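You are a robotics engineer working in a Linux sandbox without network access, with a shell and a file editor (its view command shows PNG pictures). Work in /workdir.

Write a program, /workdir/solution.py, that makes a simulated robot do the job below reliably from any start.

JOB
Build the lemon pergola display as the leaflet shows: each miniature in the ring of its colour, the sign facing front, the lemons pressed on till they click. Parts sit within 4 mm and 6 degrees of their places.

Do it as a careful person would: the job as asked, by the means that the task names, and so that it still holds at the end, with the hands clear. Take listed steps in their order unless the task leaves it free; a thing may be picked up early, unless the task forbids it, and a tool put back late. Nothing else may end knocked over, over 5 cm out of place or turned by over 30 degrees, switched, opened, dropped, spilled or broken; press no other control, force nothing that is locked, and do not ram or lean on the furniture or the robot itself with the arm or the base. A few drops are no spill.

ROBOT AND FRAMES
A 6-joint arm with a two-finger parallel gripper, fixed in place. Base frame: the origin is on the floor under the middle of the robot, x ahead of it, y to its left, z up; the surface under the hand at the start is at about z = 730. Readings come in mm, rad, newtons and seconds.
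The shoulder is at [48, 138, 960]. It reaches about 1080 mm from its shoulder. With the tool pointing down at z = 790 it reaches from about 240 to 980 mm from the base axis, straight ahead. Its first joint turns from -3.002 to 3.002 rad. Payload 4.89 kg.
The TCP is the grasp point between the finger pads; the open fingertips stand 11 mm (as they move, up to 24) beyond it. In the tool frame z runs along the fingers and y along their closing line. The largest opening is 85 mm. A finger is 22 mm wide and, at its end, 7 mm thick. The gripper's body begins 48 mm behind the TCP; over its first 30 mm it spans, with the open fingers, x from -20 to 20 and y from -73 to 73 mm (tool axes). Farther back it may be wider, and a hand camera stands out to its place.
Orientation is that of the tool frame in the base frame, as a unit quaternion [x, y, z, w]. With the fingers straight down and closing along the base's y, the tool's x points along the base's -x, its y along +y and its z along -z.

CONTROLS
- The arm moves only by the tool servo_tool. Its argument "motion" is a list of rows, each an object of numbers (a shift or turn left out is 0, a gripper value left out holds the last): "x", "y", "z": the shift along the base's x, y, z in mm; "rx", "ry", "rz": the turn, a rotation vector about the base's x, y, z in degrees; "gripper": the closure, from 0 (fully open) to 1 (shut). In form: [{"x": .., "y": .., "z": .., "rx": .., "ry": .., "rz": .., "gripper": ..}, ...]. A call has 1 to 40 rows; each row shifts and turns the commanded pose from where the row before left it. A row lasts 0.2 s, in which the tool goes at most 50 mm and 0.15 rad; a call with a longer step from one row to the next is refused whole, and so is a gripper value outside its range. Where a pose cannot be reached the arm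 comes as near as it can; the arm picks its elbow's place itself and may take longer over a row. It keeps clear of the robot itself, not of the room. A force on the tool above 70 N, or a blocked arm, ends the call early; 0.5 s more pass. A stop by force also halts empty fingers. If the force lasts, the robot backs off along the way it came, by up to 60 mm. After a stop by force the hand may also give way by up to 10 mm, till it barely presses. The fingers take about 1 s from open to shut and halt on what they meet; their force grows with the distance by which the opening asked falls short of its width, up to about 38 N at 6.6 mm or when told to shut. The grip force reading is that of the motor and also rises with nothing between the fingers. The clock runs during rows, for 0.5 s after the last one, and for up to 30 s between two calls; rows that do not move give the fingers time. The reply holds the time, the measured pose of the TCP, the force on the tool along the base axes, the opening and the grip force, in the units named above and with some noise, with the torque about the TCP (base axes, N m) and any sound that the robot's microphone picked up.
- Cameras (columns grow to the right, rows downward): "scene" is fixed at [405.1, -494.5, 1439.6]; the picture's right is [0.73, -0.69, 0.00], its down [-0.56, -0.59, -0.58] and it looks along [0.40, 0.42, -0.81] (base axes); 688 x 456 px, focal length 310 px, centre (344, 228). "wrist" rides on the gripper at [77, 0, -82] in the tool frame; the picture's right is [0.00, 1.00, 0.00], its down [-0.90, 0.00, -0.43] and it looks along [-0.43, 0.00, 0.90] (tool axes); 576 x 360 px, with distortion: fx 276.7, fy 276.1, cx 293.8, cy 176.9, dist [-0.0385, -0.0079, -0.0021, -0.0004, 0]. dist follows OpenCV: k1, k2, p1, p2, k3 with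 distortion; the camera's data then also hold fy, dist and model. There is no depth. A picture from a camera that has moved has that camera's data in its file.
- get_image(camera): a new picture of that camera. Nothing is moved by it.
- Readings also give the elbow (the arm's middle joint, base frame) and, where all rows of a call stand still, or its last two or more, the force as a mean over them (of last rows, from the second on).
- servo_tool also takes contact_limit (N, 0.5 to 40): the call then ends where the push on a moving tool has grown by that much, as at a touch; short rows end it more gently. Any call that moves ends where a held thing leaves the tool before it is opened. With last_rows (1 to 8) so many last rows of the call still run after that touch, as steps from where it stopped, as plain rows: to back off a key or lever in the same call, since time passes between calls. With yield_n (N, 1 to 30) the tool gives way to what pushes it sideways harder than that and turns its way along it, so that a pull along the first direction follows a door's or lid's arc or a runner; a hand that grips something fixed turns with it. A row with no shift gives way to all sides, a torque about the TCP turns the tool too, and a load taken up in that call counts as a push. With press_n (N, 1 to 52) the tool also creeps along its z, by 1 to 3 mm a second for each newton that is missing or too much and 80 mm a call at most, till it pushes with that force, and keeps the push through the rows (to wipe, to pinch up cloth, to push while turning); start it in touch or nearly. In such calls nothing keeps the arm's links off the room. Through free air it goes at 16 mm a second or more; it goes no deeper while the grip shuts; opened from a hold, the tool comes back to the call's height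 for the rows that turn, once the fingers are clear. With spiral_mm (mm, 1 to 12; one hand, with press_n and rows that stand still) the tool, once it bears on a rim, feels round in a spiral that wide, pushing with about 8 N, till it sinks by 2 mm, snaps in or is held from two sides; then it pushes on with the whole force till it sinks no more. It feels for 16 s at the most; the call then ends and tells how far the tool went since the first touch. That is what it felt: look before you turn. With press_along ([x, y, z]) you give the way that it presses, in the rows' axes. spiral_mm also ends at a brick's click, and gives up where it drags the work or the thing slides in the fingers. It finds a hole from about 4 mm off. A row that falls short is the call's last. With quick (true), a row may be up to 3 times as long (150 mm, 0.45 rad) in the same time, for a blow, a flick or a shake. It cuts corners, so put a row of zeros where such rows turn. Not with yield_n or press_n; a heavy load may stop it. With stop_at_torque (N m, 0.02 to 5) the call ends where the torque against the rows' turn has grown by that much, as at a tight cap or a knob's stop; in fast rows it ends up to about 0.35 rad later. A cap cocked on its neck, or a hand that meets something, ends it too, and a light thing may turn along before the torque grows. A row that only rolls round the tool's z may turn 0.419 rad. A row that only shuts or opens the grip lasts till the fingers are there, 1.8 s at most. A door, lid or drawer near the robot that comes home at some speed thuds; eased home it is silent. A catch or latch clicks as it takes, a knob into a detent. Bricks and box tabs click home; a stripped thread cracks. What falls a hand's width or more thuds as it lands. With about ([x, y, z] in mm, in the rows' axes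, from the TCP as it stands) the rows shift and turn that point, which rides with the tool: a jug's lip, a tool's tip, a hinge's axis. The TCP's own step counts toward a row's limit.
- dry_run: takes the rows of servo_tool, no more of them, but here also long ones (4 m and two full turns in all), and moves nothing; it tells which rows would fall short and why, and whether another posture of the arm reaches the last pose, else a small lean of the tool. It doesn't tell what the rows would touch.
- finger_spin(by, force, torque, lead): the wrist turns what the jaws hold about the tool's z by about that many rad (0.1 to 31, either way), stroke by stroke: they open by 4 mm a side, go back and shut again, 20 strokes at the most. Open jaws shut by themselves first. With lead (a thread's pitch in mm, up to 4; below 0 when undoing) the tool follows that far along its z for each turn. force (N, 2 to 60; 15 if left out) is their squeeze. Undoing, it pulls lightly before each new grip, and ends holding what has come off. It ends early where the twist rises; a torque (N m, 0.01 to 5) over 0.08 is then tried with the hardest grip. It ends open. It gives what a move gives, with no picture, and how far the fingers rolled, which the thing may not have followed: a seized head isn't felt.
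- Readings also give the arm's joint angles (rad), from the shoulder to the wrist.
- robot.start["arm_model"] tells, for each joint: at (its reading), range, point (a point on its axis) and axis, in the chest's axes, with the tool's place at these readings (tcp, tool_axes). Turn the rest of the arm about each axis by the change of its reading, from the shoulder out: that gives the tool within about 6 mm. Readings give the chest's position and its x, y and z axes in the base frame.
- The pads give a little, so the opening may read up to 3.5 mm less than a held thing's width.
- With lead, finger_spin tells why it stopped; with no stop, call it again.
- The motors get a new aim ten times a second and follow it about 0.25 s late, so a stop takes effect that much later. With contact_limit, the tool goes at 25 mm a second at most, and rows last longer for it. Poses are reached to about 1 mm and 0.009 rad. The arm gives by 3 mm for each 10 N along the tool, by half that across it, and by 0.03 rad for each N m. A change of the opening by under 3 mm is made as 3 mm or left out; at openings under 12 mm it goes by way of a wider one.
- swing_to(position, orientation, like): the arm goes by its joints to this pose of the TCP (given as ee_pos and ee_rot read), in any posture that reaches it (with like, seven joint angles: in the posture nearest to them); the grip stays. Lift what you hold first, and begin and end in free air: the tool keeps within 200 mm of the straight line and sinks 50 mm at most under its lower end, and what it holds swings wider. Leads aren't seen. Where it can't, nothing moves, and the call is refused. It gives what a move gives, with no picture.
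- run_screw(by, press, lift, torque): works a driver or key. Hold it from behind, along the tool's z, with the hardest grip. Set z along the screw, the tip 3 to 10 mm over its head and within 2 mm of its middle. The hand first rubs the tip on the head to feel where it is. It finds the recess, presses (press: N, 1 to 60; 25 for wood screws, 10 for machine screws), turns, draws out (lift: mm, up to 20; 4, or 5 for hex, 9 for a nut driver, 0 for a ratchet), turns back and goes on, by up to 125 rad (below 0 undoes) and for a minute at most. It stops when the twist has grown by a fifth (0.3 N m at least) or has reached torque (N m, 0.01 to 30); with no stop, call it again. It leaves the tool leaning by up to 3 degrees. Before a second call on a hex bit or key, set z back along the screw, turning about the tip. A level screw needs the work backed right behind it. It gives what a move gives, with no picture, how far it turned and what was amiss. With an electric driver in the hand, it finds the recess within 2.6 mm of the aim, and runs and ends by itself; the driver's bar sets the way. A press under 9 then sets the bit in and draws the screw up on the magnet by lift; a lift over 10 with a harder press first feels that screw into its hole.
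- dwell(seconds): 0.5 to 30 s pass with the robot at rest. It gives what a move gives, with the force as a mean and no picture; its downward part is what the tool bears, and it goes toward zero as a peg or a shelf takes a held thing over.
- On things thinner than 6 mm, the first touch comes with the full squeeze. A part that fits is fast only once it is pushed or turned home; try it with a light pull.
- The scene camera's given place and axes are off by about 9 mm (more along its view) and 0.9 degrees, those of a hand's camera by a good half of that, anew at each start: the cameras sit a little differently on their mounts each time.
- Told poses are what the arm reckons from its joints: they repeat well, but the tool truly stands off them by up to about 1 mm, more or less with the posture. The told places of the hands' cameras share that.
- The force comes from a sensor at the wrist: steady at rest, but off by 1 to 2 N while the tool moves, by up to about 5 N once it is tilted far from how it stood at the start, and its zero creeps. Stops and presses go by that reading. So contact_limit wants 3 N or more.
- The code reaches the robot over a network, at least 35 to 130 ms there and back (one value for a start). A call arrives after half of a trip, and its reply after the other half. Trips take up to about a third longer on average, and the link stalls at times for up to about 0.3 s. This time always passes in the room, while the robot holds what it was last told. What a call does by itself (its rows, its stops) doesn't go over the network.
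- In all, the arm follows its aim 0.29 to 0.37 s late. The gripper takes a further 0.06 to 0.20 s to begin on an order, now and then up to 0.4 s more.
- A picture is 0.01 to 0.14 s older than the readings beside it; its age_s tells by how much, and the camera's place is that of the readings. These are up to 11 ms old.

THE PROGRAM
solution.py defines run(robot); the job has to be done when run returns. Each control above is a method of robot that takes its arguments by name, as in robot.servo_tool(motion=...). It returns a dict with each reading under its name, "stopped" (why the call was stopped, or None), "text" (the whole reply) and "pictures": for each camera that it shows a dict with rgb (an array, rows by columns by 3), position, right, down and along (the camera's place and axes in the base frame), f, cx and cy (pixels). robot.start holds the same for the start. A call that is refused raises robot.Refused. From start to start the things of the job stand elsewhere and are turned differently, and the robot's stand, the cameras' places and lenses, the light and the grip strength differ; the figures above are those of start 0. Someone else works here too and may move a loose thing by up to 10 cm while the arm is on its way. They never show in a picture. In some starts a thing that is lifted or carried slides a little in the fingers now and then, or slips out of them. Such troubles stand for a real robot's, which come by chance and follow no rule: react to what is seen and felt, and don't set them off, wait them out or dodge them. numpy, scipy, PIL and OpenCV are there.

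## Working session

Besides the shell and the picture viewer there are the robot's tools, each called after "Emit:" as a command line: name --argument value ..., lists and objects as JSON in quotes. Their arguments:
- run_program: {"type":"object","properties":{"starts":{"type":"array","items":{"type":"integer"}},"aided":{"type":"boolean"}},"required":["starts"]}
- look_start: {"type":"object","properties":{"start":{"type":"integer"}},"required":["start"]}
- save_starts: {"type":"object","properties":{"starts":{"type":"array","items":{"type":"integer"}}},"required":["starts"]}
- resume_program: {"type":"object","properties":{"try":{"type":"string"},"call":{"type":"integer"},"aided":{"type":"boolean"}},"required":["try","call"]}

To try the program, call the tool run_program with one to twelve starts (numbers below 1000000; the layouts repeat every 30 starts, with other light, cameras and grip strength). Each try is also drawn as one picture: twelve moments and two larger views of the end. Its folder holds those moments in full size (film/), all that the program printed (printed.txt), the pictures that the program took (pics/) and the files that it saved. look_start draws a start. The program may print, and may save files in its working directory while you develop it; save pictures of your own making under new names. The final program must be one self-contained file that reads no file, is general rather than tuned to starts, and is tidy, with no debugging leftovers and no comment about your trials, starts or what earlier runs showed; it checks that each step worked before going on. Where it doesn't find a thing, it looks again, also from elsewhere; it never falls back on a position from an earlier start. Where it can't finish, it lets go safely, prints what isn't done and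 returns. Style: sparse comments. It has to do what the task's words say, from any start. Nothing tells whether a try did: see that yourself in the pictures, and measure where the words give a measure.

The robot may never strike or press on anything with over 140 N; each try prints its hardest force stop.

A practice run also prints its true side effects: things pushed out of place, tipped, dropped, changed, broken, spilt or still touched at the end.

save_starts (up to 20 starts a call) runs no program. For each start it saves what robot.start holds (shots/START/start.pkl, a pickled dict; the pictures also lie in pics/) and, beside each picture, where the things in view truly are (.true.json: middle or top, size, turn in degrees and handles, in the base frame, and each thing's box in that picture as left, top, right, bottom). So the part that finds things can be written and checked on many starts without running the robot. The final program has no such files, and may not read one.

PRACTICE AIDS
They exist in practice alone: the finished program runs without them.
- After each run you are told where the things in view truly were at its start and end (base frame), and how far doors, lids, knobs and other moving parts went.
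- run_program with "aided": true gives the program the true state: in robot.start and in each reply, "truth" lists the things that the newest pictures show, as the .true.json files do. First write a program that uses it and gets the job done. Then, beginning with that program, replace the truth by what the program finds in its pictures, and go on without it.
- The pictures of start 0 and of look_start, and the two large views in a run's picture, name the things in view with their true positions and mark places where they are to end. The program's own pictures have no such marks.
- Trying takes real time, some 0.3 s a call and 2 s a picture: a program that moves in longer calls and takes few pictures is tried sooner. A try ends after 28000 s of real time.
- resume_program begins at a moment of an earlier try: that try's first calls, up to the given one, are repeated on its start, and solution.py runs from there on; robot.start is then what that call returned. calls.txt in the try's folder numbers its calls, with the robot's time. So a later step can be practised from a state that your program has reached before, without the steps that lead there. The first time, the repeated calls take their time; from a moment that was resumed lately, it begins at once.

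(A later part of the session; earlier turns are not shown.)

```bash
cd /workdir && cat src/a_base.py src/b_shapes.py
```

```text
"""Builds the lemon pergola display: miniatures, sign, posts, beams, rafters, lemons.

Parts are found by fitting their outlines to the hand camera's pictures. Lengths are in mm,
angles in degrees unless they are joint angles, and poses are 4 x 4 matrices.
"""
import copy
from collections import Counter
from contextlib import suppress
from functools import cached_property, lru_cache
from itertools import chain, islice, product

import cv2
import numpy as np
from scipy import ndimage
from scipy.interpolate import PchipInterpolator
from scipy.optimize import least_squares, linear_sum_assignment
from scipy.spatial.transform import Rotation

X, Y, Z = np.eye(3)
inv, norm = np.linalg.inv, np.linalg.norm


class Trouble(Exception):
    """A step did not work out."""


# ---------------------------------------------------------------- geometry

def shift(x=0.0, y=0.0, z=0.0):
    T = np.eye(4)
    T[:3, 3] = x, y, z
    return T


def twist(v):
    T = shift(*v[:3])
    T[:3, :3] = cv2.Rodrigues(np.array(v[3:6], float))[0]
    return T


def turn(axis, degrees):
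    return twist(np.r_[0, 0, 0, np.radians(degrees) * np.asarray(axis)])


def rotvec(T):
    return Rotation.from_matrix(T[:3, :3]).as_rotvec()


def placed(T, point):
    T = T.copy()
    T[:3, 3] = point
    return T


def apply(T, points):
    return np.asarray(points, float) @ T[:3, :3].T + T[:3, 3]


def unit(v):
    return v / np.maximum(norm(v, axis=-1, keepdims=True), 1e-9)


def heading(v):
    return np.degrees(np.arctan2(v[1], v[0]))


def angle(a, b):
    return np.degrees(np.arccos(np.clip(unit(a) @ unit(b), -1, 1)))


def swing(a, b):
    """The smallest turn that takes direction a to b."""
    return turn(unit(np.cross(a, b)), angle(a, b))


def downward(yaw=0.0, pitch=0.0):
    """The tool pointing down, its camera looking towards yaw, its fingers pitched that way."""
    return turn(Z, yaw) @ turn(Y, 180 - pitch)


def box(x0, x1, y0, y1, z0, z1):
    return shift((x0 + x1) / 2, (y0 + y1) / 2, (z0 + z1) / 2), np.abs([x1 - x0, y1 - y0, z1 - z0]) / 2


def moved(T, boxes):
    return [(T @ B, half) for B, half in boxes]


def local(boxes, points):
    frames = np.array([B for B, _ in boxes])
    return (points[None] - frames[:, None, :3, 3]) @ frames[:, :3, :3], np.array([h for _, h in boxes])[:, None]


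def distance_table(boxes, points):
    inside, half = local(boxes, points)
    out = np.abs(inside) - half
    return norm(np.maximum(out, 0), axis=2) + np.minimum(out.max(2), 0)


def distances(boxes, points):
    """Signed distance of each point from the nearest box."""
    return distance_table(boxes, points).min(0) if boxes else np.full(len(points), np.inf)


def boxes_near(boxes, centre, radius):
    return [b for b, d in zip(boxes, distance_table(boxes, centre[None])) if d < radius] if boxes else []


def gap(boxes, points, horizon=40.0):
    """The least distance between a cloud of points and the boxes, up to the horizon."""
    centre = points.mean(0)
    near = boxes_near(boxes, centre, norm(points - centre, axis=1).max() + horizon)
    return min(horizon, distances(near, points).min())


def hidden(boxes, points, eye, grow=0.0):
    """Which points a box hides from the eye."""
    if not boxes:
        return np.zeros(len(points), bool)
    inside, half = local(boxes, np.vstack([points, eye]))
    start, ray = inside[:, :-1], inside[:, -1:] - inside[:, :-1] + 1e-9
    a, b = (-half - grow - start) / ray, (half + grow - start) / ray
    return (np.maximum(np.minimum(a, b).max(2), 0) < np.minimum(np.maximum(a, b).min(2), 1)).any(0)


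def skin(boxes, step):
    """Points all over the faces of the boxes."""
    clouds = []
    for B, half in boxes:
        grid = np.stack(np.meshgrid(*[np.linspace(-h, h, int(2 * h / step) + 2) for h in half]), -1).reshape(-1, 3)
        clouds.append(apply(B, grid[(np.abs(grid) > half - 1e-6).any(1)]))
    return np.vstack(clouds)


def line(a, b, step=5.0):
    a, b = np.array(a, float), np.array(b, float)
    n = max(2, int(norm(b - a) / step))
    return a + np.linspace(0, 1, n + 2)[1:-1, None] * (b - a), np.tile(unit(b - a), (n, 1))


def circle(x, y, z, r, n):
    a = np.arange(n) * 2 * np.pi / n
    return np.c_[x + r * np.cos(a), y + r * np.sin(a), z + 0 * a], np.c_[-np.sin(a), np.cos(a), 0 * a]


def loop(corners, step=5.0):
    return [line(a, b, step) for a, b in zip(corners, corners[1:] + corners[:1])]


def lid(x0, x1, y0, y1, z, step):
    return loop([(x0, y0, z), (x1, y0, z), (x1, y1, z), (x0, y1, z)], step)


def joined(edges):
    return np.vstack([e[0] for e in edges]), np.vstack([e[1] for e in edges])


# ---------------------------------------------------------------- the kit

class Shape:
    """What all shapes have; the parts of the kit get the rest from describe."""

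    def __init__(self, name, boxes, points):
        self.name, self.boxes, self.skin = name, boxes, points
        self.size, self.middle = np.ptp(points, axis=0), (points.min(0) + points.max(0)) / 2

    def describe(self, tint, core, likely, wobble, flips=(), marks=()):
        """tint: its colour, which the points of core show; likely: the least merit of a true find;
        wobble: the doubt in a rough guess at its turn; flips: turns that leave it looking much the same;
        marks: what tells those apart, as (weight, colour, points, their outward directions)."""
        self.tint, self.core, self.likely, self.wobble, self.flips, self.marks = tint, core, likely, wobble, flips, marks


class Block(Shape):
    """A shape with flat faces: boxes for its body, and its edges as points with tangents."""

    def __init__(self, name, boxes, edges):
        super().__init__(name, boxes, skin(boxes, max(7, boxes[0][1].max() / 20)))
        self.points, self.tangents = joined(edges)

    def outline(self, eye):
        seen = ~hidden(self.boxes, self.points, eye, -0.05)
        return self.points[seen], self.tangents[seen]


class Turned(Shape):
    """A shape that is round about its z: its profile as (z, radius), the stretches of it
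    that have a clear outline, the spacing of points on that, and its rims."""

    def __init__(self, name, profile, flanks, pitch, rims, boxes):
        self.flanks, self.pitch = np.concatenate([np.arange(a, b, pitch / 12) for a, b in flanks]), pitch
        self.z, self.r = np.array(profile, float).T
        self.rims = joined([circle(0, 0, z, r, n) for z, r, n in rims])
        levels = np.linspace(0, self.z[-1], int(self.z[-1] / 6) + 2)
        super().__init__(name, boxes, np.vstack([circle(0, 0, z, self.radius(z), 12)[0] for z in levels]))

    def radius(self, z):
        return np.interp(z, self.z, self.r, left=0, right=0)

    def band(self, levels):
        """Points around the shape at these levels, and their outward directions."""
        points = np.vstack([circle(0, 0, z, self.radius(z), 20)[0] for z in levels])
        slope = self.radius(points[:, 2] + 0.5) - self.radius(points[:, 2] - 0.5)
        return points, unit(np.c_[unit(points[:, :2]), -slope])

    def outline(self, eye):
        z = self.flanks
        r, slope = self.radius(z), self.radius(z + 0.5) - self.radius(z - 0.5)
        cosine = (r - slope * (z - eye[2])) / max(norm(eye[:2]), 0.1)
        z, r, slope, cosine = (v[np.abs(cosine) < 1] for v in (z, r, slope, cosine))
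        spaced = np.diff(np.floor((z + np.abs(np.diff(r * cosine, prepend=0)).cumsum()) / self.pitch), prepend=-1) > 0
        z, r, slope, cosine = (np.tile(v[spaced], 2) for v in (z, r, slope, cosine))
        a = np.arctan2(eye[1], eye[0]) + np.arccos(cosine) * np.repeat([1, -1], len(z) // 2)
        flank = np.c_[r * np.cos(a), r * np.sin(a), z]
        along = unit(np.cross(np.c_[np.cos(a), np.sin(a), -slope], eye - flank))
        points, tangents = joined([(flank, along), self.rims])
        ray = points[:, None] + np.geomspace(1, 90, 20)[:, None] * unit(eye - points)[:, None]
        seen = (np.hypot(ray[..., 0], ray[..., 1]) > self.radius(ray[..., 2]) - 0.15).all(1)
        return points[seen], tangents[seen]


def curve(profile):
    z, r = np.array(profile, float).T
    fine = np.linspace(z[0], z[-1], 90)
    return np.c_[fine, PchipInterpolator(z, r)(fine)]


def notched_bar(name, length, width, height, notches, gap, depth, side, extra=()):
    """A bar along x with notches in its top (side 1) or its bottom (side -1)."""
    x, y, top = length / 2, width / 2, side * height / 2
    floor = top - side * depth
    cuts = [-x] + [n + s * gap / 2 for n in notches for s in (-1, 1)] + [x]
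    boxes = [box(-x, x, -y, y, -top, floor)]
    edges = loop([(-x, -y, -top), (x, -y, -top), (x, y, -top), (-x, y, -top)]) + list(extra)
    for a, b in zip(cuts[::2], cuts[1::2]):
        boxes.append(box(a, b, -y, y, -top, top))
        edges += loop([(a, -y, top), (b, -y, top), (b, y, top), (a, y, top)], 4)
    edges += [line((e, -y, z), (e, y, z), 2) for e in (-x, x) for z in (-top, top)]
    for s in (-y, y):
        edges += [line((e, s, -top), (e, s, top), 4) for e in (-x, x)]
        for a, b in zip(cuts[1:-1:2], cuts[2::2]):
            edges += [line((a, s, top), (a, s, floor)), line((a, s, floor), (b, s, floor)),
                      line((b, s, floor), (b, s, top))]
    return Block(name, boxes, edges)


TABLE_Z, PLINTH_HEIGHT, TRAY_HEIGHT = 730.0, 28.0, 8.0
RINGS = [(x, 5.0) for x in (-86, -43, 0, 43, 86)]
HOLES = [(x, y) for y in (-55.0, 55.0) for x in (-110.0, 110.0)]
NOTCHES = (-72.0, -24.0, 24.0, 72.0)
SLOT_Y = -60.0

# The plinth's frame lies in the middle of its top; its front is towards -y.
PLINTH = Block("plinth", [box(-130, 130, -80, 80, -PLINTH_HEIGHT, 0)],
               loop([(-130.1, -80.1, 0), (130.1, -80.1, 0), (130.1, 80.1, 0), (-130.1, 80.1, 0)], 9)
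               + loop([(-65.7, -63, 0), (65.7, -63, 0), (65.7, -57, 0), (-65.7, -57, 0)], 7)
               + [circle(x, y, 0, 20.6, 24) for x, y in RINGS] + [circle(x, y, 0, 7.15, 16) for x, y in HOLES])
DISPLAY = Block("display", [box(-135, 135, -85, 85, 0, 195)], lid(-135, 135, -85, 85, 195, 30))
BEAM = notched_bar("beam", 269.6, 15.6, 15.6, NOTCHES, 11.0, 6.0, 1,
                   [circle(x, 0, z, 4.1, 10) for x in (-110, 110) for z in (-7.8, 7.8)])
RAFTER = notched_bar("rafter", 169.6, 9.85, 15.6, (-55, 55), 17.0, 6.0, -1)
# The sign stands on its frame's origin; its face is towards -y.
SIGN = Block("sign", [box(-65, 65, -2.6, 2.6, 0, 42)],
             [line((-65, y, z), (65, y, z), 5) for y in (-2.6, 2.6) for z in (0, 42)]
             + [line((x, y, 0), (x, y, 42), 3) for x in (-65, 65) for y in (-2.6, 2.6)]
             + [line((x, -2, z), (x, 2, z), 0.6) for x in (-65, 65) for z in (0, 42)])
BOTTLE = Turned("miniature",
                [(0, 14.9), (15.9, 14.9), (16, 15.2), (49, 15.2), (49.1, 14.9), (60, 14.5), (68, 13), (76, 9.7),
                 (81, 7.6), (88.4, 7.5), (88.5, 8.85), (102, 8.85)],
                [(18, 48), (90, 101)], 2.5,
                [(0.5, 14.7, 28), (16, 15.2, 28), (22.5, 15.2, 28), (42.5, 15.2, 28), (49, 15.2, 28), (88.5, 8.85, 20), (102, 8.85, 24)],
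                [box(-14, 14, -14, 14, 0, 74), box(-8.8, 8.8, -8.8, 8.8, 74, 102)])
POST = Turned("post", [(0, 6.75), (156.8, 6.75), (156.9, 3.7), (184, 3.7), (186, 2.2)],
              [(3, 154), (159, 183)], 4.0,
              [(0, 6.75, 20), (156.8, 6.75, 24), (186, 2.2, 8)],
              [box(-6.7, 6.7, -6.7, 6.7, 0, 156), box(-3.7, 3.7, -3.7, 3.7, 156, 186)])
# A lemon's frame lies in the mouth of its socket.
LEMON = Turned("lemon",
               curve([(0, 7.7), (3, 10), (8, 12.5), (14, 14.3), (20, 14.9), (26, 14), (32, 11.2), (37, 7.3), (40, 3.5),
                      (41, 2.7), (43.3, 2.2), (44.2, 0.8)]),
               [(1, 43)], 2.0, [(0, 7.7, 24), (3, 10, 28), (0, 4, 12)],
               [box(-13.5, 13.5, -13.5, 13.5, 5, 33), box(-7, 7, -7, 7, 0, 42)])

BOTTLE.describe(None, circle(0, 0, 93, 6, 8)[0], 0.33, (0.004, 0.004, 0))
POST.describe("brown", line((0, 0, 30), (0, 0, 150))[0], 0.45, (0.06, 0.06, 0), [shift(z=-29.2) @ turn(Y, 180)],
              [(0.15, "pine", line((0, 0, 161), (0, 0, 184), 3)[0])])
LEMON.describe("yellow", np.vstack([circle(0, 0, z, r, 8)[0] for z, r in ((12, 10), (20, 12), (28, 10), (35, 5))]),
               0.34, (0.08, 0.08, 0), [turn(Y, 180)],
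               [(0.2, "green", *LEMON.band([2.2])), (-0.9, "green", *LEMON.band([34, 37, 39]))])
SIGN.describe("clay", line((-50, 0, 42), (50, 0, 42))[0], 0.3, (0.03, 0.02, 0.02), [turn(Z, 180)],
              [(0.1, tint, line((-50, y, 28), (50, y, 28))[0], unit(y * Y)) for tint, y in (("clay", 2.6), ("pale", -2.6))])
BEAM.describe("brown", line(-130 * X, 130 * X)[0], 0.35, (0.15, 0.05, 0.04), [turn(X, a) for a in (90, 180, 270)])
RAFTER.describe("oak", line(-80 * X, 80 * X)[0], 0.42, (0.1, 0.07, 0.05), [turn(X, 180)])


def tray(name, width, depth, fittings):
    """A board on the table, with fittings given as (x0, x1, y0, y1, top)."""
    solids = [(-width / 2, width / 2, -depth / 2, depth / 2, TRAY_HEIGHT)] + fittings
    return Block(name, [box(*s[:4], 0, s[4]) for s in solids], [edge for s in solids for edge in lid(*s, 14)])


PEGS = [(x, -91.0) for x in (-102, -34, 34, 102)]
HOLDER = shift(105.5, -55.5, TRAY_HEIGHT) @ turn(Z, -90)
RACK_TRAY = tray("tray with the rack", 280, 280, [(-124, 124, 84, 116, 28)]
                 + [(x - 3, x + 3, y - 3, y + 3, 17) for x, y in PEGS])
RAIL_TRAY = tray("tray with the rails", 290, 310,
                 [(-135, 55, y - 4, y + 4, 16) for y in (-25.5, -86)] + [(x - 4, x + 4, 72, 150, 16) for x in (-48, 48)]
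                 + [(93, 102, -129, 17, 18), (109, 118, -129, 17, 18)])
# The table's frame lies in the middle of its front edge. Walls stand to its right and behind it,
# a door stands out from the right wall, and another table adjoins it on the left.
TABLE = Block("table", [box(0, 780, -600, 600, -60, 0)], lid(0, 780, -600, 600, 0, 30))
ROOM = [box(-1200, 900, -800, -595, -800, 1400), box(740, 900, -800, 1400, -800, 1400),
        box(-1200, -98, -800, -480, -800, 1400), box(0, 780, 600, 1400, -60, 60)]
SLANT = shift(z=5) @ turn(X, -30)
LEAFLET = Block("leaflet", moved(SLANT, [box(-210, 210, 0, 10, 0, 305)]) + [box(-210, 210, 10, 170, 0, 10)],
                [line(*apply(SLANT, ends), 12) for ends in ([(-210, 0, 0), (210, 0, 0)], [(-210, 0, 0), (-210, 0, 200)],
                                                            [(210, 0, 0), (210, 0, 200)])])


# ---------------------------------------------------------------- the hand

CAMERA_AT = np.array([77.0, 0.0, -82.0])


def fingertip(opening):
    """How far the fingertips stand beyond the TCP."""
    return np.sqrt(56.8 ** 2 - (opening / 2 - 5.4) ** 2) - 32.0


@lru_cache(maxsize=None)
def hand_boxes(opening):
    """The fingers' pads and links, then the body and its camera, in the tool frame."""
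    def link(a, b, half_x, half_y):
        a, b = np.r_[0, a], np.r_[0, b]
        return shift(*(a + b) / 2) @ swing(Z, b - a), np.array([half_x, half_y, norm(b - a) / 2 + 2])

    y, tip = opening / 2, fingertip(opening)
    bend = np.arcsin(37.1 / 56.8) - np.arcsin((y - 5.4) / 56.8) - 0.13
    knuckle = (30.6 + 31.8 * np.cos(bend), -83.4 + 31.8 * np.sin(bend))
    outer, inner = (y + 25.2, tip - 51.4), (y + 7.3, tip - 44.9)
    finger = [box(-11, 11, y, y + 7, tip - 38, tip), box(-8, 8, y + 5, y + 13, tip - 45, tip - 17),
              link((y + 12, tip - 38), outer, 13.5, 7), link(outer, knuckle, 13.5, 7),
              link(inner, (12.7, -76.9), 19.5, 6.5), link(knuckle, (30.6, -83.4), 12, 7)]
    body = [box(-20, 20, -25, 25, -78, -48), box(-36, 36, -38, 38, -190, -72), box(-58, -30, -18, 18, -145, -100),
            box(30, 85, -8, 8, -130, -100),
            (shift(*CAMERA_AT) @ turn(Y, -25.5) @ shift(z=-17), np.array([18.0, 18.0, 18.0]))]
    return finger + moved(turn(Z, 180), finger) + body


@lru_cache(maxsize=None)
def hand_skin(opening):
    """Clouds of points on the pads, the links and the body, each with the room that it needs."""
    boxes = hand_boxes(opening)
    return [(skin([boxes[0], boxes[6]], 6), 0), (skin(boxes[1:6] + boxes[7:12], 11), 1.5), (skin(boxes[12:], 16), 6)]
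```

```bash
cd /workdir && cat src/d_find.py src/f_plan.py
```

```text
# ---------------------------------------------------------------- finding things

class Thing:
    """A shape at a pose; miniatures also have a colour."""

    def __init__(self, shape, pose, colour=None):
        self.shape, self.pose, self.colour = shape, pose, colour

    @property
    def kind(self):
        return self.shape, self.colour

    @property
    def boxes(self):
        return moved(self.pose, self.shape.boxes)

    @property
    def middle(self):
        return apply(self.pose, self.shape.middle)

    def __str__(self):
        return f"{self.colour} {self.shape.name}" if self.colour else self.shape.name


def boxes_of(things):
    return [b for thing in things for b in thing.boxes]


class Ground:
    """A grid over a rectangle of the table, on which pictures are laid out flat."""

    def __init__(self, low, high, step):
        self.step, self.pixels = step, {}
        self.xy = np.stack(np.meshgrid(*[np.arange(a, b, step) for a, b in zip(low, high)], indexing="ij"), -1)

    def flat(self, view, image, z):
        if (view, z) not in self.pixels:
            self.pixels[view, z] = view.project(np.dstack([self.xy, np.full(self.xy.shape[:2], z)])).astype(np.float32)
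        return sample(image, self.pixels[view, z])

    def blend(self, views, image_of, z, sharpness=4, least=1e-6):
        """The mean of the views' images on the plane at z; near and steep views count most."""
        total, weight = 0, least
        for view in views:
            height = view.eye[2] - z
            w = (300 * height / (((self.xy - view.eye[:2]) ** 2).sum(2) + height ** 2)) ** sharpness
            w = (w * self.flat(view, view.free, z)).astype(np.float32)[..., None]
            total, weight = total + w * np.atleast_3d(self.flat(view, image_of(view), z)), weight + w
        return np.squeeze(total / weight)

    def votes(self, views, tint, z):
        return self.blend(views, lambda view: view.tint(tint), z, 1, 0.3)

    def disc(self, outer, inner=-1.0):
        n = int(outer / self.step) + 1
        r = np.hypot(*np.mgrid[-n:n + 1, -n:n + 1]) * self.step
        kernel = ((r <= outer) & (r > inner)).astype(np.float32)
        return kernel / kernel.sum()

    def peaks(self, merit, apart, count, least):
        tops = np.argwhere((merit == ndimage.maximum_filter(merit, int(2 * apart / self.step) + 1)) & (merit > least))
        return sorted(map(tuple, tops), key=lambda top: -merit[top])[:count]

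    def spots(self, image, radius, count, least, z):
        """The places of round bright spots."""
        merit = (cv2.filter2D(image, -1, self.disc(radius))
                 - 0.5 * cv2.filter2D(image, -1, self.disc(2.8 * radius, 2 * radius)))
        return [shift(*self.xy[top], z) for top in self.peaks(merit, 1.2 * radius, count, least)]

    def patches(self, image, inner, outer, yaws, count, apart, z):
        """The poses at which the rectangle inner is brighter than the rest of the rectangle outer."""
        n = int(np.hypot(*np.abs(outer).reshape(2, 2).max(1)) / self.step) + 2
        grid = np.moveaxis(np.mgrid[-n:n + 1, -n:n + 1], 0, -1) * self.step
        best, best_yaw = np.zeros(image.shape), np.zeros(image.shape)
        for yaw in yaws:
            x, y = np.moveaxis(grid @ turn(Z, yaw)[:2, :2], -1, 0)
            a, b = (np.clip(np.min([x - r[0], r[1] - x, y - r[2], r[3] - y], 0) / self.step + 0.5, 0, 1)
                    for r in (inner, outer))
            merit = cv2.filter2D(image.astype(np.float32), -1, a / a.sum() - (b - a) / (b - a).sum())
            best_yaw[merit > best] = yaw
            best = np.maximum(best, merit)
        return [shift(*self.xy[top], z) @ turn(Z, best_yaw[top]) for top in self.peaks(best, apart, count, 1e-3)]


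def nearest_views(views, shape, T, count=4, blockers=()):
    points = apply(T, shape.skin[::len(shape.skin) // 30 + 1])
    merits = [view.sees(points, blockers).mean() / norm(view.eye - points.mean(0)) for view in views]
    return [views[k] for k in np.argsort(merits)[::-1][:count] if merits[k] > 0]


def find_plinth(view, z):
    """The plinth's pose in one view, from its row of rings, its holes and its slot."""
    ground = Ground(view.eye[:2] - [350, 600], view.eye[:2] + [600, 600], 2.0)
    pale = ground.flat(view, view.smooth.min(2), z)
    shown = cv2.erode(ground.flat(view, view.free, z), np.ones((5, 5)))

    def darker(inner, outer):
        return np.clip(cv2.filter2D(pale, -1, outer) / (cv2.filter2D(pale, -1, inner) + 5) - 1, -0.3, 0.6) * shown

    ring = np.minimum(darker(ground.disc(20.6, 16), ground.disc(27, 22)), darker(ground.disc(20.6, 16), ground.disc(12)))
    spot = darker(ground.disc(5), ground.disc(14, 9))
    ring, spot = cv2.dilate(ring, np.ones((3, 3))), cv2.dilate(spot, np.ones((5, 5)))
    marks = [(ring, p, 2) for p in RINGS] + [(spot, p, 1) for p in HOLES]
    marks += [(spot, (x, SLOT_Y), 1) for x in (-50, -25, 0, 25, 50)]
    best = (-np.inf, None)
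    for yaw in range(0, 360, 3):
        R = turn(Z, yaw)
        merit = sum(weight * np.roll(image, -np.rint(R[:2, :2] @ p / ground.step).astype(int), (0, 1))
                    for image, p, weight in marks)
        if merit.max() > best[0]:
            best = merit.max(), shift(*ground.xy[np.unravel_index(merit.argmax(), merit.shape)], z) @ R
    return fit(PLINTH, best[1], [view], (6, 6, 6, 0.01, 0.01, 0.05), scan=8)


def find_plinth_again(views, plinth, blockers):
    """The pose of a plinth that may have been shifted, with parts on it; blockers are given in its frame."""
    ground = Ground(plinth[:2, 3] - 330, plinth[:2, 3] + 330, 3.0)
    pale, yaw = ground.blend(views, lambda view: view.log.min(2), plinth[2, 3]), round(heading(plinth[:, 0]))
    seeds = ground.patches(pale, (-130, 130, -80, 80), (-145, 145, -95, 95), range(yaw - 44, yaw + 45, 2), 3, 20, plinth[2, 3])
    fits = [fit(PLINTH, T, nearest_views(views, PLINTH, T), (8, 8, 0.3, 0, 0, 0.04), 10, moved(T, blockers))
            for T in [plinth] + seeds]
    T, merit = max(fits, key=lambda f: f[1])
    if merit < 0.4:
        raise Trouble("the plinth is not to be seen")
    return T


def find_fixtures(views, near, z):
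    """The table, the leaflet and the two trays, for the bench around the point near."""
    ground = Ground(near[:2] - [400, 800], near[:2] + [520, 800], 4.0)
    image = ground.blend(views, lambda view: view.log, z)
    across, along = (norm(np.gradient(image, axis=k), axis=2) for k in (0, 1))
    x = ground.xy[:, 0, 0]
    front = x[(np.quantile(across[:, 70:-70], 0.3, axis=1) * (x < near[0])).argmax()]
    sides = np.quantile(along[(x > front + 10) & (x < front + 400)], 0.3, axis=0)
    middle = ground.xy[0, (sides[:-300] + sides[300:]).argmax() + 150, 1]
    table = fit(TABLE, shift(front, middle, z), views, (6, 6, 0.1, 0, 0, 0.01), scan=8)[0]
    top = (ground.xy[..., 0] > front) & (np.abs(ground.xy[..., 1] - middle) < 595)
    back = top & (ground.xy[..., 0] > front + 300) & (norm(ground.xy - near[:2], axis=2) > 160)

    def best(shape, seeds):
        fits = [fit(shape, T, nearest_views(views, shape, T), (14, 14, 0.1, 0, 0, 0.04), scan=28) for T in seeds]
        T, merit = max(fits, key=lambda f: f[1], default=(None, 0))
        if merit < 0.3:
            raise Trouble(f"the {shape.name} is not to be seen")
        return Thing(shape, T)

    pale, warm = image.min(2), image[..., 0] - image[..., 2]
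    edges = ground.patches(back * np.maximum(pale - np.median(pale[back]), 0), (-208, 208, 8, 24), (-232, 232, -16, 24),
                           range(-130, -49, 2), 10, 16, z)
    boards = ground.patches(top * np.clip(warm - np.median(warm[top]), 0, 0.25), (-142, 142, -148, 148),
                            (-165, 165, -170, 170), range(0, 180, 5), 3, 120, z)
    boards = [T @ turn(Z, a) for T in boards for a in range(0, 360, 90)]
    return Thing(TABLE, table), best(LEAFLET, edges), best(RACK_TRAY, boards), best(RAIL_TRAY, boards)


def resting(shape, place, R, boxes, steepest=0.3):
    """The pose of a shape turned by R with its middle over place, let down onto the boxes along place's x."""
    points = apply(R, shape.skin - shape.middle)
    along = np.linspace(-0.9, 0.9, 41) * points[:, 0].max() * (0.3 if shape is LEMON else 1)
    levels = np.arange(-1, 45, 2.0)
    probes = apply(place, [(x, 0, z) for x in along for z in levels])
    heights = ((distances(boxes, probes) < 0).reshape(len(along), -1) * (levels + 1)).max(1)
    slopes = np.linspace(-steepest, steepest, 61) * (shape is not LEMON)
    centres = (heights - slopes[:, None] * along).max(1)
    k = (centres + np.abs(slopes)).argmin()
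    return place @ shift(z=centres[k] - points[:, 2].min()) @ turn(Y, -np.degrees(slopes[k])) @ R @ shift(*-shape.middle)


def merit_of(thing, views, blockers):
    """How well the views bear out a thing: its outline's support, weighed by its colours."""
    shape, T = thing.shape, thing.pose
    bonus = sum(weight * tinted(views, T, blockers, *mark) for weight, *mark in shape.marks)
    colour = tinted(views, T, blockers, shape.tint or thing.colour, shape.core)
    return (support(shape, T, views, blockers)[0] + bonus) * np.clip(2 * colour - 0.5, 0.1, 1)


def merit_needed(thing, table):
    """The least merit of a true find. The floor and the things at the table's back have the parts' colours, too."""
    return thing.shape.likely + np.interp(thing.middle[0] - table.pose[0, 3], (-6, -2, 8, 440, 560), (1, 0.1, 0, 0, 0.2))


def prone(thing):
    return isinstance(thing.shape, Turned) and thing.pose[2, 2] < 0.9


def refit(thing, views, blockers=(), scan=0.0, doubt=1.0):
    """The thing moved onto the views' edges; doubt scales how far it may go."""
    shape = thing.shape
    slack = np.r_[6.0, 6.0, 2.0 if shape is SIGN else 6.0, (0.15, 0.1, 0) if prone(thing) else shape.wobble] * doubt
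    T = fit(shape, thing.pose, views, slack, scan, blockers, placed(thing.pose, thing.middle))[0]
    return Thing(shape, T, thing.colour)


def jogged(thing, moves):
    """The thing after each of the moves, which are given in its own axes about its middle."""
    about = thing.pose @ shift(*thing.shape.middle)
    return [Thing(thing.shape, about @ move @ shift(*-thing.shape.middle), thing.colour) for move in moves]


def identify(guesses, views, blockers, scan, thorough=False):
    """The best of several guesses at one thing, fitted, and its merit."""
    def best_of(things):
        return max(things, key=lambda thing: merit_of(thing, views, blockers))

    def bettered(thing, moves, reach=0.0):
        return best_of([thing] + [refit(other, views, blockers, reach) for other in jogged(thing, moves)])

    best = best_of(refit(guess, views, blockers, scan) for guess in guesses)
    shape = best.shape
    if shape is SIGN or (thorough and (isinstance(shape, Block) or (shape is POST and prone(best)))):
        # Long parallel edges are easily taken for one another.
        along, up = (Z, X) if shape is POST else (X, Z)
        if thorough:
            best = refit(best_of(jogged(best, [shift(*d * along) for d in range(-60, 61, 2)])), views, blockers)
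        best = bettered(best, [shift(*y * Y + z * up) for y in range(-8, 9, 4) for z in (-7, -2, 2, 7)])
    best = bettered(best, shape.flips, 3.0)
    if thorough and shape is LEMON:
        # A lemon may lean on an edge at any angle.
        for size in (25, 10):
            best = bettered(best, [turn(X, a) @ turn(Y, b) for a, b in product((-size, 0, size), repeat=2)], 4.0)
    return best, merit_of(best, views, blockers)


def ways_to_rest(shape, place, boxes):
    """The poses in which a beam, a rafter or a lemon may rest at a place."""
    if shape is LEMON:
        return [place @ shift(z=TRAY_HEIGHT)] + [resting(shape, place @ turn(Z, yaw), turn(Y, 90), boxes)
                                                 for yaw in range(0, 360, 30)]
    poses = [resting(shape, place, turn(X, roll), boxes, steepest)
             for roll in {BEAM: (0, 30, -30), RAFTER: (0, 90)}.get(shape, ()) for steepest in (0.02, 0.3)]
    return poses[::2] + [T for level, T in zip(poses[::2], poses[1::2]) if angle(T[:3, 0], level[:3, 0]) > 2]


def guesses_for(shape, colour, ground, views, fixtures, plinth, raised):
    """Where parts of a kind may be: for each spot, the ways in which one could rest there.

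    raised is how far above the usual heights to look.
    """
    table_z, boxes = fixtures[0].pose[2, 3], boxes_of([*fixtures[2:], plinth])
    z, upright, lying = table_z + raised, np.eye(4), turn(Y, 90)

    def bars(tint, length, width):
        ridges = []
        for height in (12, 28 - raised / 2):
            dark = -ground.blend(views, lambda view: view.log[..., 2], z + height)
            ridge = cv2.morphologyEx(dark, cv2.MORPH_TOPHAT, (ground.disc(22) > 0).astype(np.uint8))
            ridges.append(np.minimum(ridge, 0.8) * ground.votes(views, tint, z + height))
        x, y = length / 2, width / 2 + raised / 7
        return ground.patches(np.sqrt(np.mean(ridges, 0)), (-x, x, -y, y), (-x - 30, x + 30, -y - 4, y + 4),
                              range(0, 180, 2), 16, 8, table_z)

    def spots(tint, heights, radius, count, least):
        return ground.spots(np.min([ground.votes(views, tint, z + h) for h in heights], 0), radius, count, least, table_z)

    if shape is BOTTLE:
        for T in spots(colour, [106], 7, 2, 0.3):
            yield [resting(shape, T, upright, boxes)]
        for T in spots(colour, [19], 7, 3, 0.4):
            yield [resting(shape, T @ turn(Z, yaw) @ shift(x=-44), lying, boxes) for yaw in range(0, 360, 15)]
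    elif shape is POST:
        for T in spots("dark", [55, 100, 145], 5, 7, 0.2):
            yield [T @ shift(z=TRAY_HEIGHT)]
        for T in bars("brown", 156, 14):
            yield [resting(shape, T @ turn(Z, yaw) @ shift(x=15), lying, boxes) for yaw in (0, 180)]
    elif shape is LEMON:
        for T in spots("yellow", [21], 12, 9, 0.3):
            yield ways_to_rest(shape, T, boxes)
    elif shape is SIGN:
        yield [fixtures[3].pose @ HOLDER]
        for T in ground.patches(ground.votes(views, "clay", z + 46), (-65, 65, -3, 3), (-85, 85, -9, 9),
                                range(0, 180, 3), 3, 10, table_z):
            yield [resting(shape, T, upright, boxes)]
    else:
        for T in bars(shape.tint, shape.size[0], 22 if shape is BEAM else 17):
            yield ways_to_rest(shape, T, boxes)


def overlaps(thing, boxes):
    core = apply(thing.pose, thing.shape.middle + 0.6 * (thing.shape.skin - thing.shape.middle))
    return (distances(boxes, core) < 0).mean() > 0.08


def find_parts(wanted, views, fixtures, built, earlier=(), misses=()):
    """Looks for the wanted parts, given as (shape, colour); gives those that it finds.

    earlier: where parts were seen before; misses: finds that a near look did not bear out.
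    """
    def refuted(thing):
        return sum(t.shape is thing.shape and norm(t.middle - thing.middle) < 15 for t in misses)

    def guesses():
        yield from ((thing.kind, [thing.pose]) for thing in earlier)
        for kind, raised in product(dict.fromkeys(wanted), (0, 22)):
            if sought[kind]:
                yield from ((kind, poses) for poses in guesses_for(*kind, ground, views, fixtures, built[0], raised))

    table = fixtures[0].pose[:3, 3]
    ground = Ground(table[:2] - [30, 600], table[:2] + [640, 600], 2.0)
    sought, known, trays = Counter(wanted), boxes_of(built), boxes_of(fixtures[2:])
    candidates = [(-0.05, thing) for thing in earlier if not refuted(thing)]
    for (shape, colour), poses in guesses():
        if sought[shape, colour] and distances(known, apply(poses[0], shape.middle)[None])[0] > 1:
            near = nearest_views(views, shape, poses[0], 4, known)
            thing, merit = identify([Thing(shape, T, colour) for T in poses], near, known + trays, 9.0)
            margin = merit - merit_needed(thing, fixtures[0])
            thing.merit = merit  # DEV
            if margin > -0.08:
                candidates.append((margin - 0.15 * refuted(thing), thing))
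            if margin > 0.2 and not refuted(thing) and not overlaps(thing, known):
                known = known + thing.boxes
                sought[shape, colour] -= 1
    found, sought = [], Counter(wanted)
    for _, thing in sorted(candidates, key=lambda c: -c[0]):
        if sought[thing.kind] and not overlaps(thing, boxes_of([*fixtures, *built, *found])):
            found.append(thing)
            sought[thing.kind] -= 1
    return found
# ---------------------------------------------------------------- holds and places

class Hold:
    """A way to hold a part: the fingertips reach depth past the point, the pads are width apart."""

    def __init__(self, cost, point, R, depth, width, spare):
        self.cost, self.width, self.opening = cost, width, round(width + spare)
        self.tool = placed(R, np.add(point, (depth - fingertip(width)) * R[:3, 2]))


@lru_cache(maxsize=None)
def holds_for(shape, quarter=0):
    """The holds for a part, best first; a bar may lie some quarter turns from upright."""
    holds = []
    for (spare, extra), pitch in product(((14, 0), (7, 3)), range(-135, 136, 15)):
        cost, R, slant = extra + abs(pitch) / 15, downward(0, pitch), np.radians(abs(pitch))
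        if shape is BOTTLE:
            if abs(pitch) <= 60:
                holds.append(Hold(cost, (0, 0, 95), R, 14 - abs(pitch) / 8, 17.7, spare))
            if abs(pitch) >= 30:
                holds.append(Hold(cost - 0.5, (0, 0, 48), R, 7, 30, spare))
        elif shape is POST:
            if abs(pitch) <= 60:
                holds.append(Hold(cost, (0, 0, 138), R, 17, 13.5, spare))
            if abs(pitch) >= 30:
                holds.append(Hold(cost, (0, 0, 100), R, (4.8 - 11 * abs(np.cos(slant))) / np.sin(slant), 13.5, spare))
        elif shape is LEMON:
            holds.append(Hold(extra + abs(pitch) / 60 + 0.7 * (pitch < 0), (0, 0, 20), R, 7, 29.8, spare))
        elif abs(pitch) <= 45:
            lying = shift(*shape.middle) @ turn(X, -90 * quarter)
            width, height = shape.size[1:][::(-1) ** quarter]
            ends = [x for x in (70, -70, 110, -110) if abs(x) < shape.size[0] / 2 - 12]
            for x, side, shallow in product([0, 12, -12, 25, -25, 45, -45] + ends, (0, 180), (0, 3.5)):
                low = max(2.2 - height / 2, height / 2 - 13.4) + shallow
                point = (x * np.cos(np.radians(side)), 0, low + 11 * np.sin(slant))
                best = -12 if shape is RAFTER else 0
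                if low < height / 2 - 3:
                    holds.append(Hold(cost + abs(x - best) / 20 + shallow / 2, apply(lying, point),
                                      lying @ turn(Z, side) @ R, 0, width, spare))
    if shape is LEMON:
        # Skewed holds serve only to fetch a lemon out of a corner.
        for skew, pitch in product(range(0, 360, 15), range(-30, 31, 15)):
            R = downward(0, 90) @ turn(Z, skew) @ turn(Y, pitch)
            cost = 16 + abs(pitch) / 15 + 2 * abs(np.sin(np.radians(2 * skew)))
            holds.append(Hold(cost, shape.middle, R, 4.5, np.ptp(shape.skin @ R[:3, 1]), 9))
    holds = [hold for hold in holds if gap(shape.boxes, apply(hold.tool, hand_skin(85)[2][0])) > 5]
    return sorted(holds, key=lambda hold: hold.cost)


def on_end(thing):
    return isinstance(thing.shape, Block) and abs(thing.pose[2, 0]) > 0.9


def quarter_of(thing):
    """How many quarter turns about its length a flat-faced part lies from upright."""
    if isinstance(thing.shape, Turned) or on_end(thing):
        return 0
    return round(heading(thing.pose[2, 2:0:-1]) / 90) % 4


def rolled(shape, T, degrees):
    return T @ shift(*shape.middle) @ turn(X, degrees) @ shift(*-shape.middle)


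def settled(thing):
    """The thing once it has tipped onto its nearest face."""
    shape, T = thing.shape, thing.pose
    if isinstance(shape, Block) and not on_end(thing):
        flat = rolled(shape, T, 90 * quarter_of(thing) - heading(T[2, 2:0:-1]))
        T = shift(z=apply(T, shape.skin)[:, 2].min() - apply(flat, shape.skin)[:, 2].min()) @ flat
    return Thing(shape, T, thing.colour)


def variants(shape, T):
    """The poses in which a part looks the same as at T."""
    if isinstance(shape, Turned):
        level = heading(T[2, :2]) if abs(T[2, 2]) < 0.9 else 0
        return [T @ turn(Z, level + a) for a in range(0, 360, 15)]
    return [T] if shape is SIGN else [T, T @ turn(Z, 180)]


def nearest_variant(shape, T, like):
    if isinstance(shape, Turned):
        return placed(swing(like[:3, 2], T[:3, 2]) @ like, T[:3, 3])
    return min(variants(shape, T), key=lambda V: norm(rotvec(V @ inv(like))))


def spanning(a, b, drop):
    """The level pose midway between two points, its x running from one to the other."""
    return shift(*(a + b) / 2 - drop * Z) @ turn(Z, heading(b - a))


class Site:
    """A place in the display: its part, its pose on the plinth, how far the part sinks in, and what it rests on."""

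    def __init__(self, shape, x, y, z, sink, colour=None, on=(), yaw=0):
        self.shape, self.colour, self.sink, self.on = shape, colour, sink, on
        self.kind, self.plan, self.part = (shape, colour), shift(x, y, z) @ turn(Z, yaw), None
        self.clicked = self.doubtful = False

    def pose(self, plinth):
        """Where the part belongs, given how the parts under it really stand."""
        T = plinth @ self.plan
        points = []
        for site in self.on:
            nominal, actual = plinth @ site.plan, site.part.pose
            if site.shape is POST:
                points.append(apply(actual, (0, 0, 180)))
            else:
                points.append(apply(nearest_variant(BEAM, actual, nominal), (self.plan[0, 3], 0, 0)))
        if not points:
            return T
        if len(points) == 2:
            T = spanning(*points, 0)
        return placed(T, np.r_[np.mean(points, 0)[:2], (plinth @ self.plan)[2, 3]])

    def __str__(self):
        x, y = self.plan[:2, 3]
        return f"{Thing(self.shape, self.plan, self.colour)} at ({x:.0f}, {y:.0f}) on the plinth"


POST_SINK, SIGN_SINK, LEMON_SINK = 22.0, 10.0, 12.7


def sites_in_order(colours):
    """The places of all parts, in the order of the leaflet."""
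    shoulder = 157.2 - POST_SINK
    bottles = [Site(BOTTLE, x, y, -8, 8, colour) for (x, y), colour in zip(RINGS, colours)]
    posts = [Site(POST, x, y, -POST_SINK, POST_SINK) for x, y in HOLES]
    beams = [Site(BEAM, 0, HOLES[k][1], shoulder + 7.8, 30, on=posts[k:k + 2]) for k in (0, 2)]
    rafters = [Site(RAFTER, x, 0, shoulder + 11.9, 12, on=beams, yaw=90) for x in NOTCHES]
    lemons = [Site(LEMON, x, y, 186 - POST_SINK - LEMON_SINK, LEMON_SINK, on=[beams[y > 0]]) for x, y in HOLES]
    return bottles + [Site(SIGN, 0, SLOT_Y, -SIGN_SINK, SIGN_SINK)] + posts + beams + rafters + lemons
```

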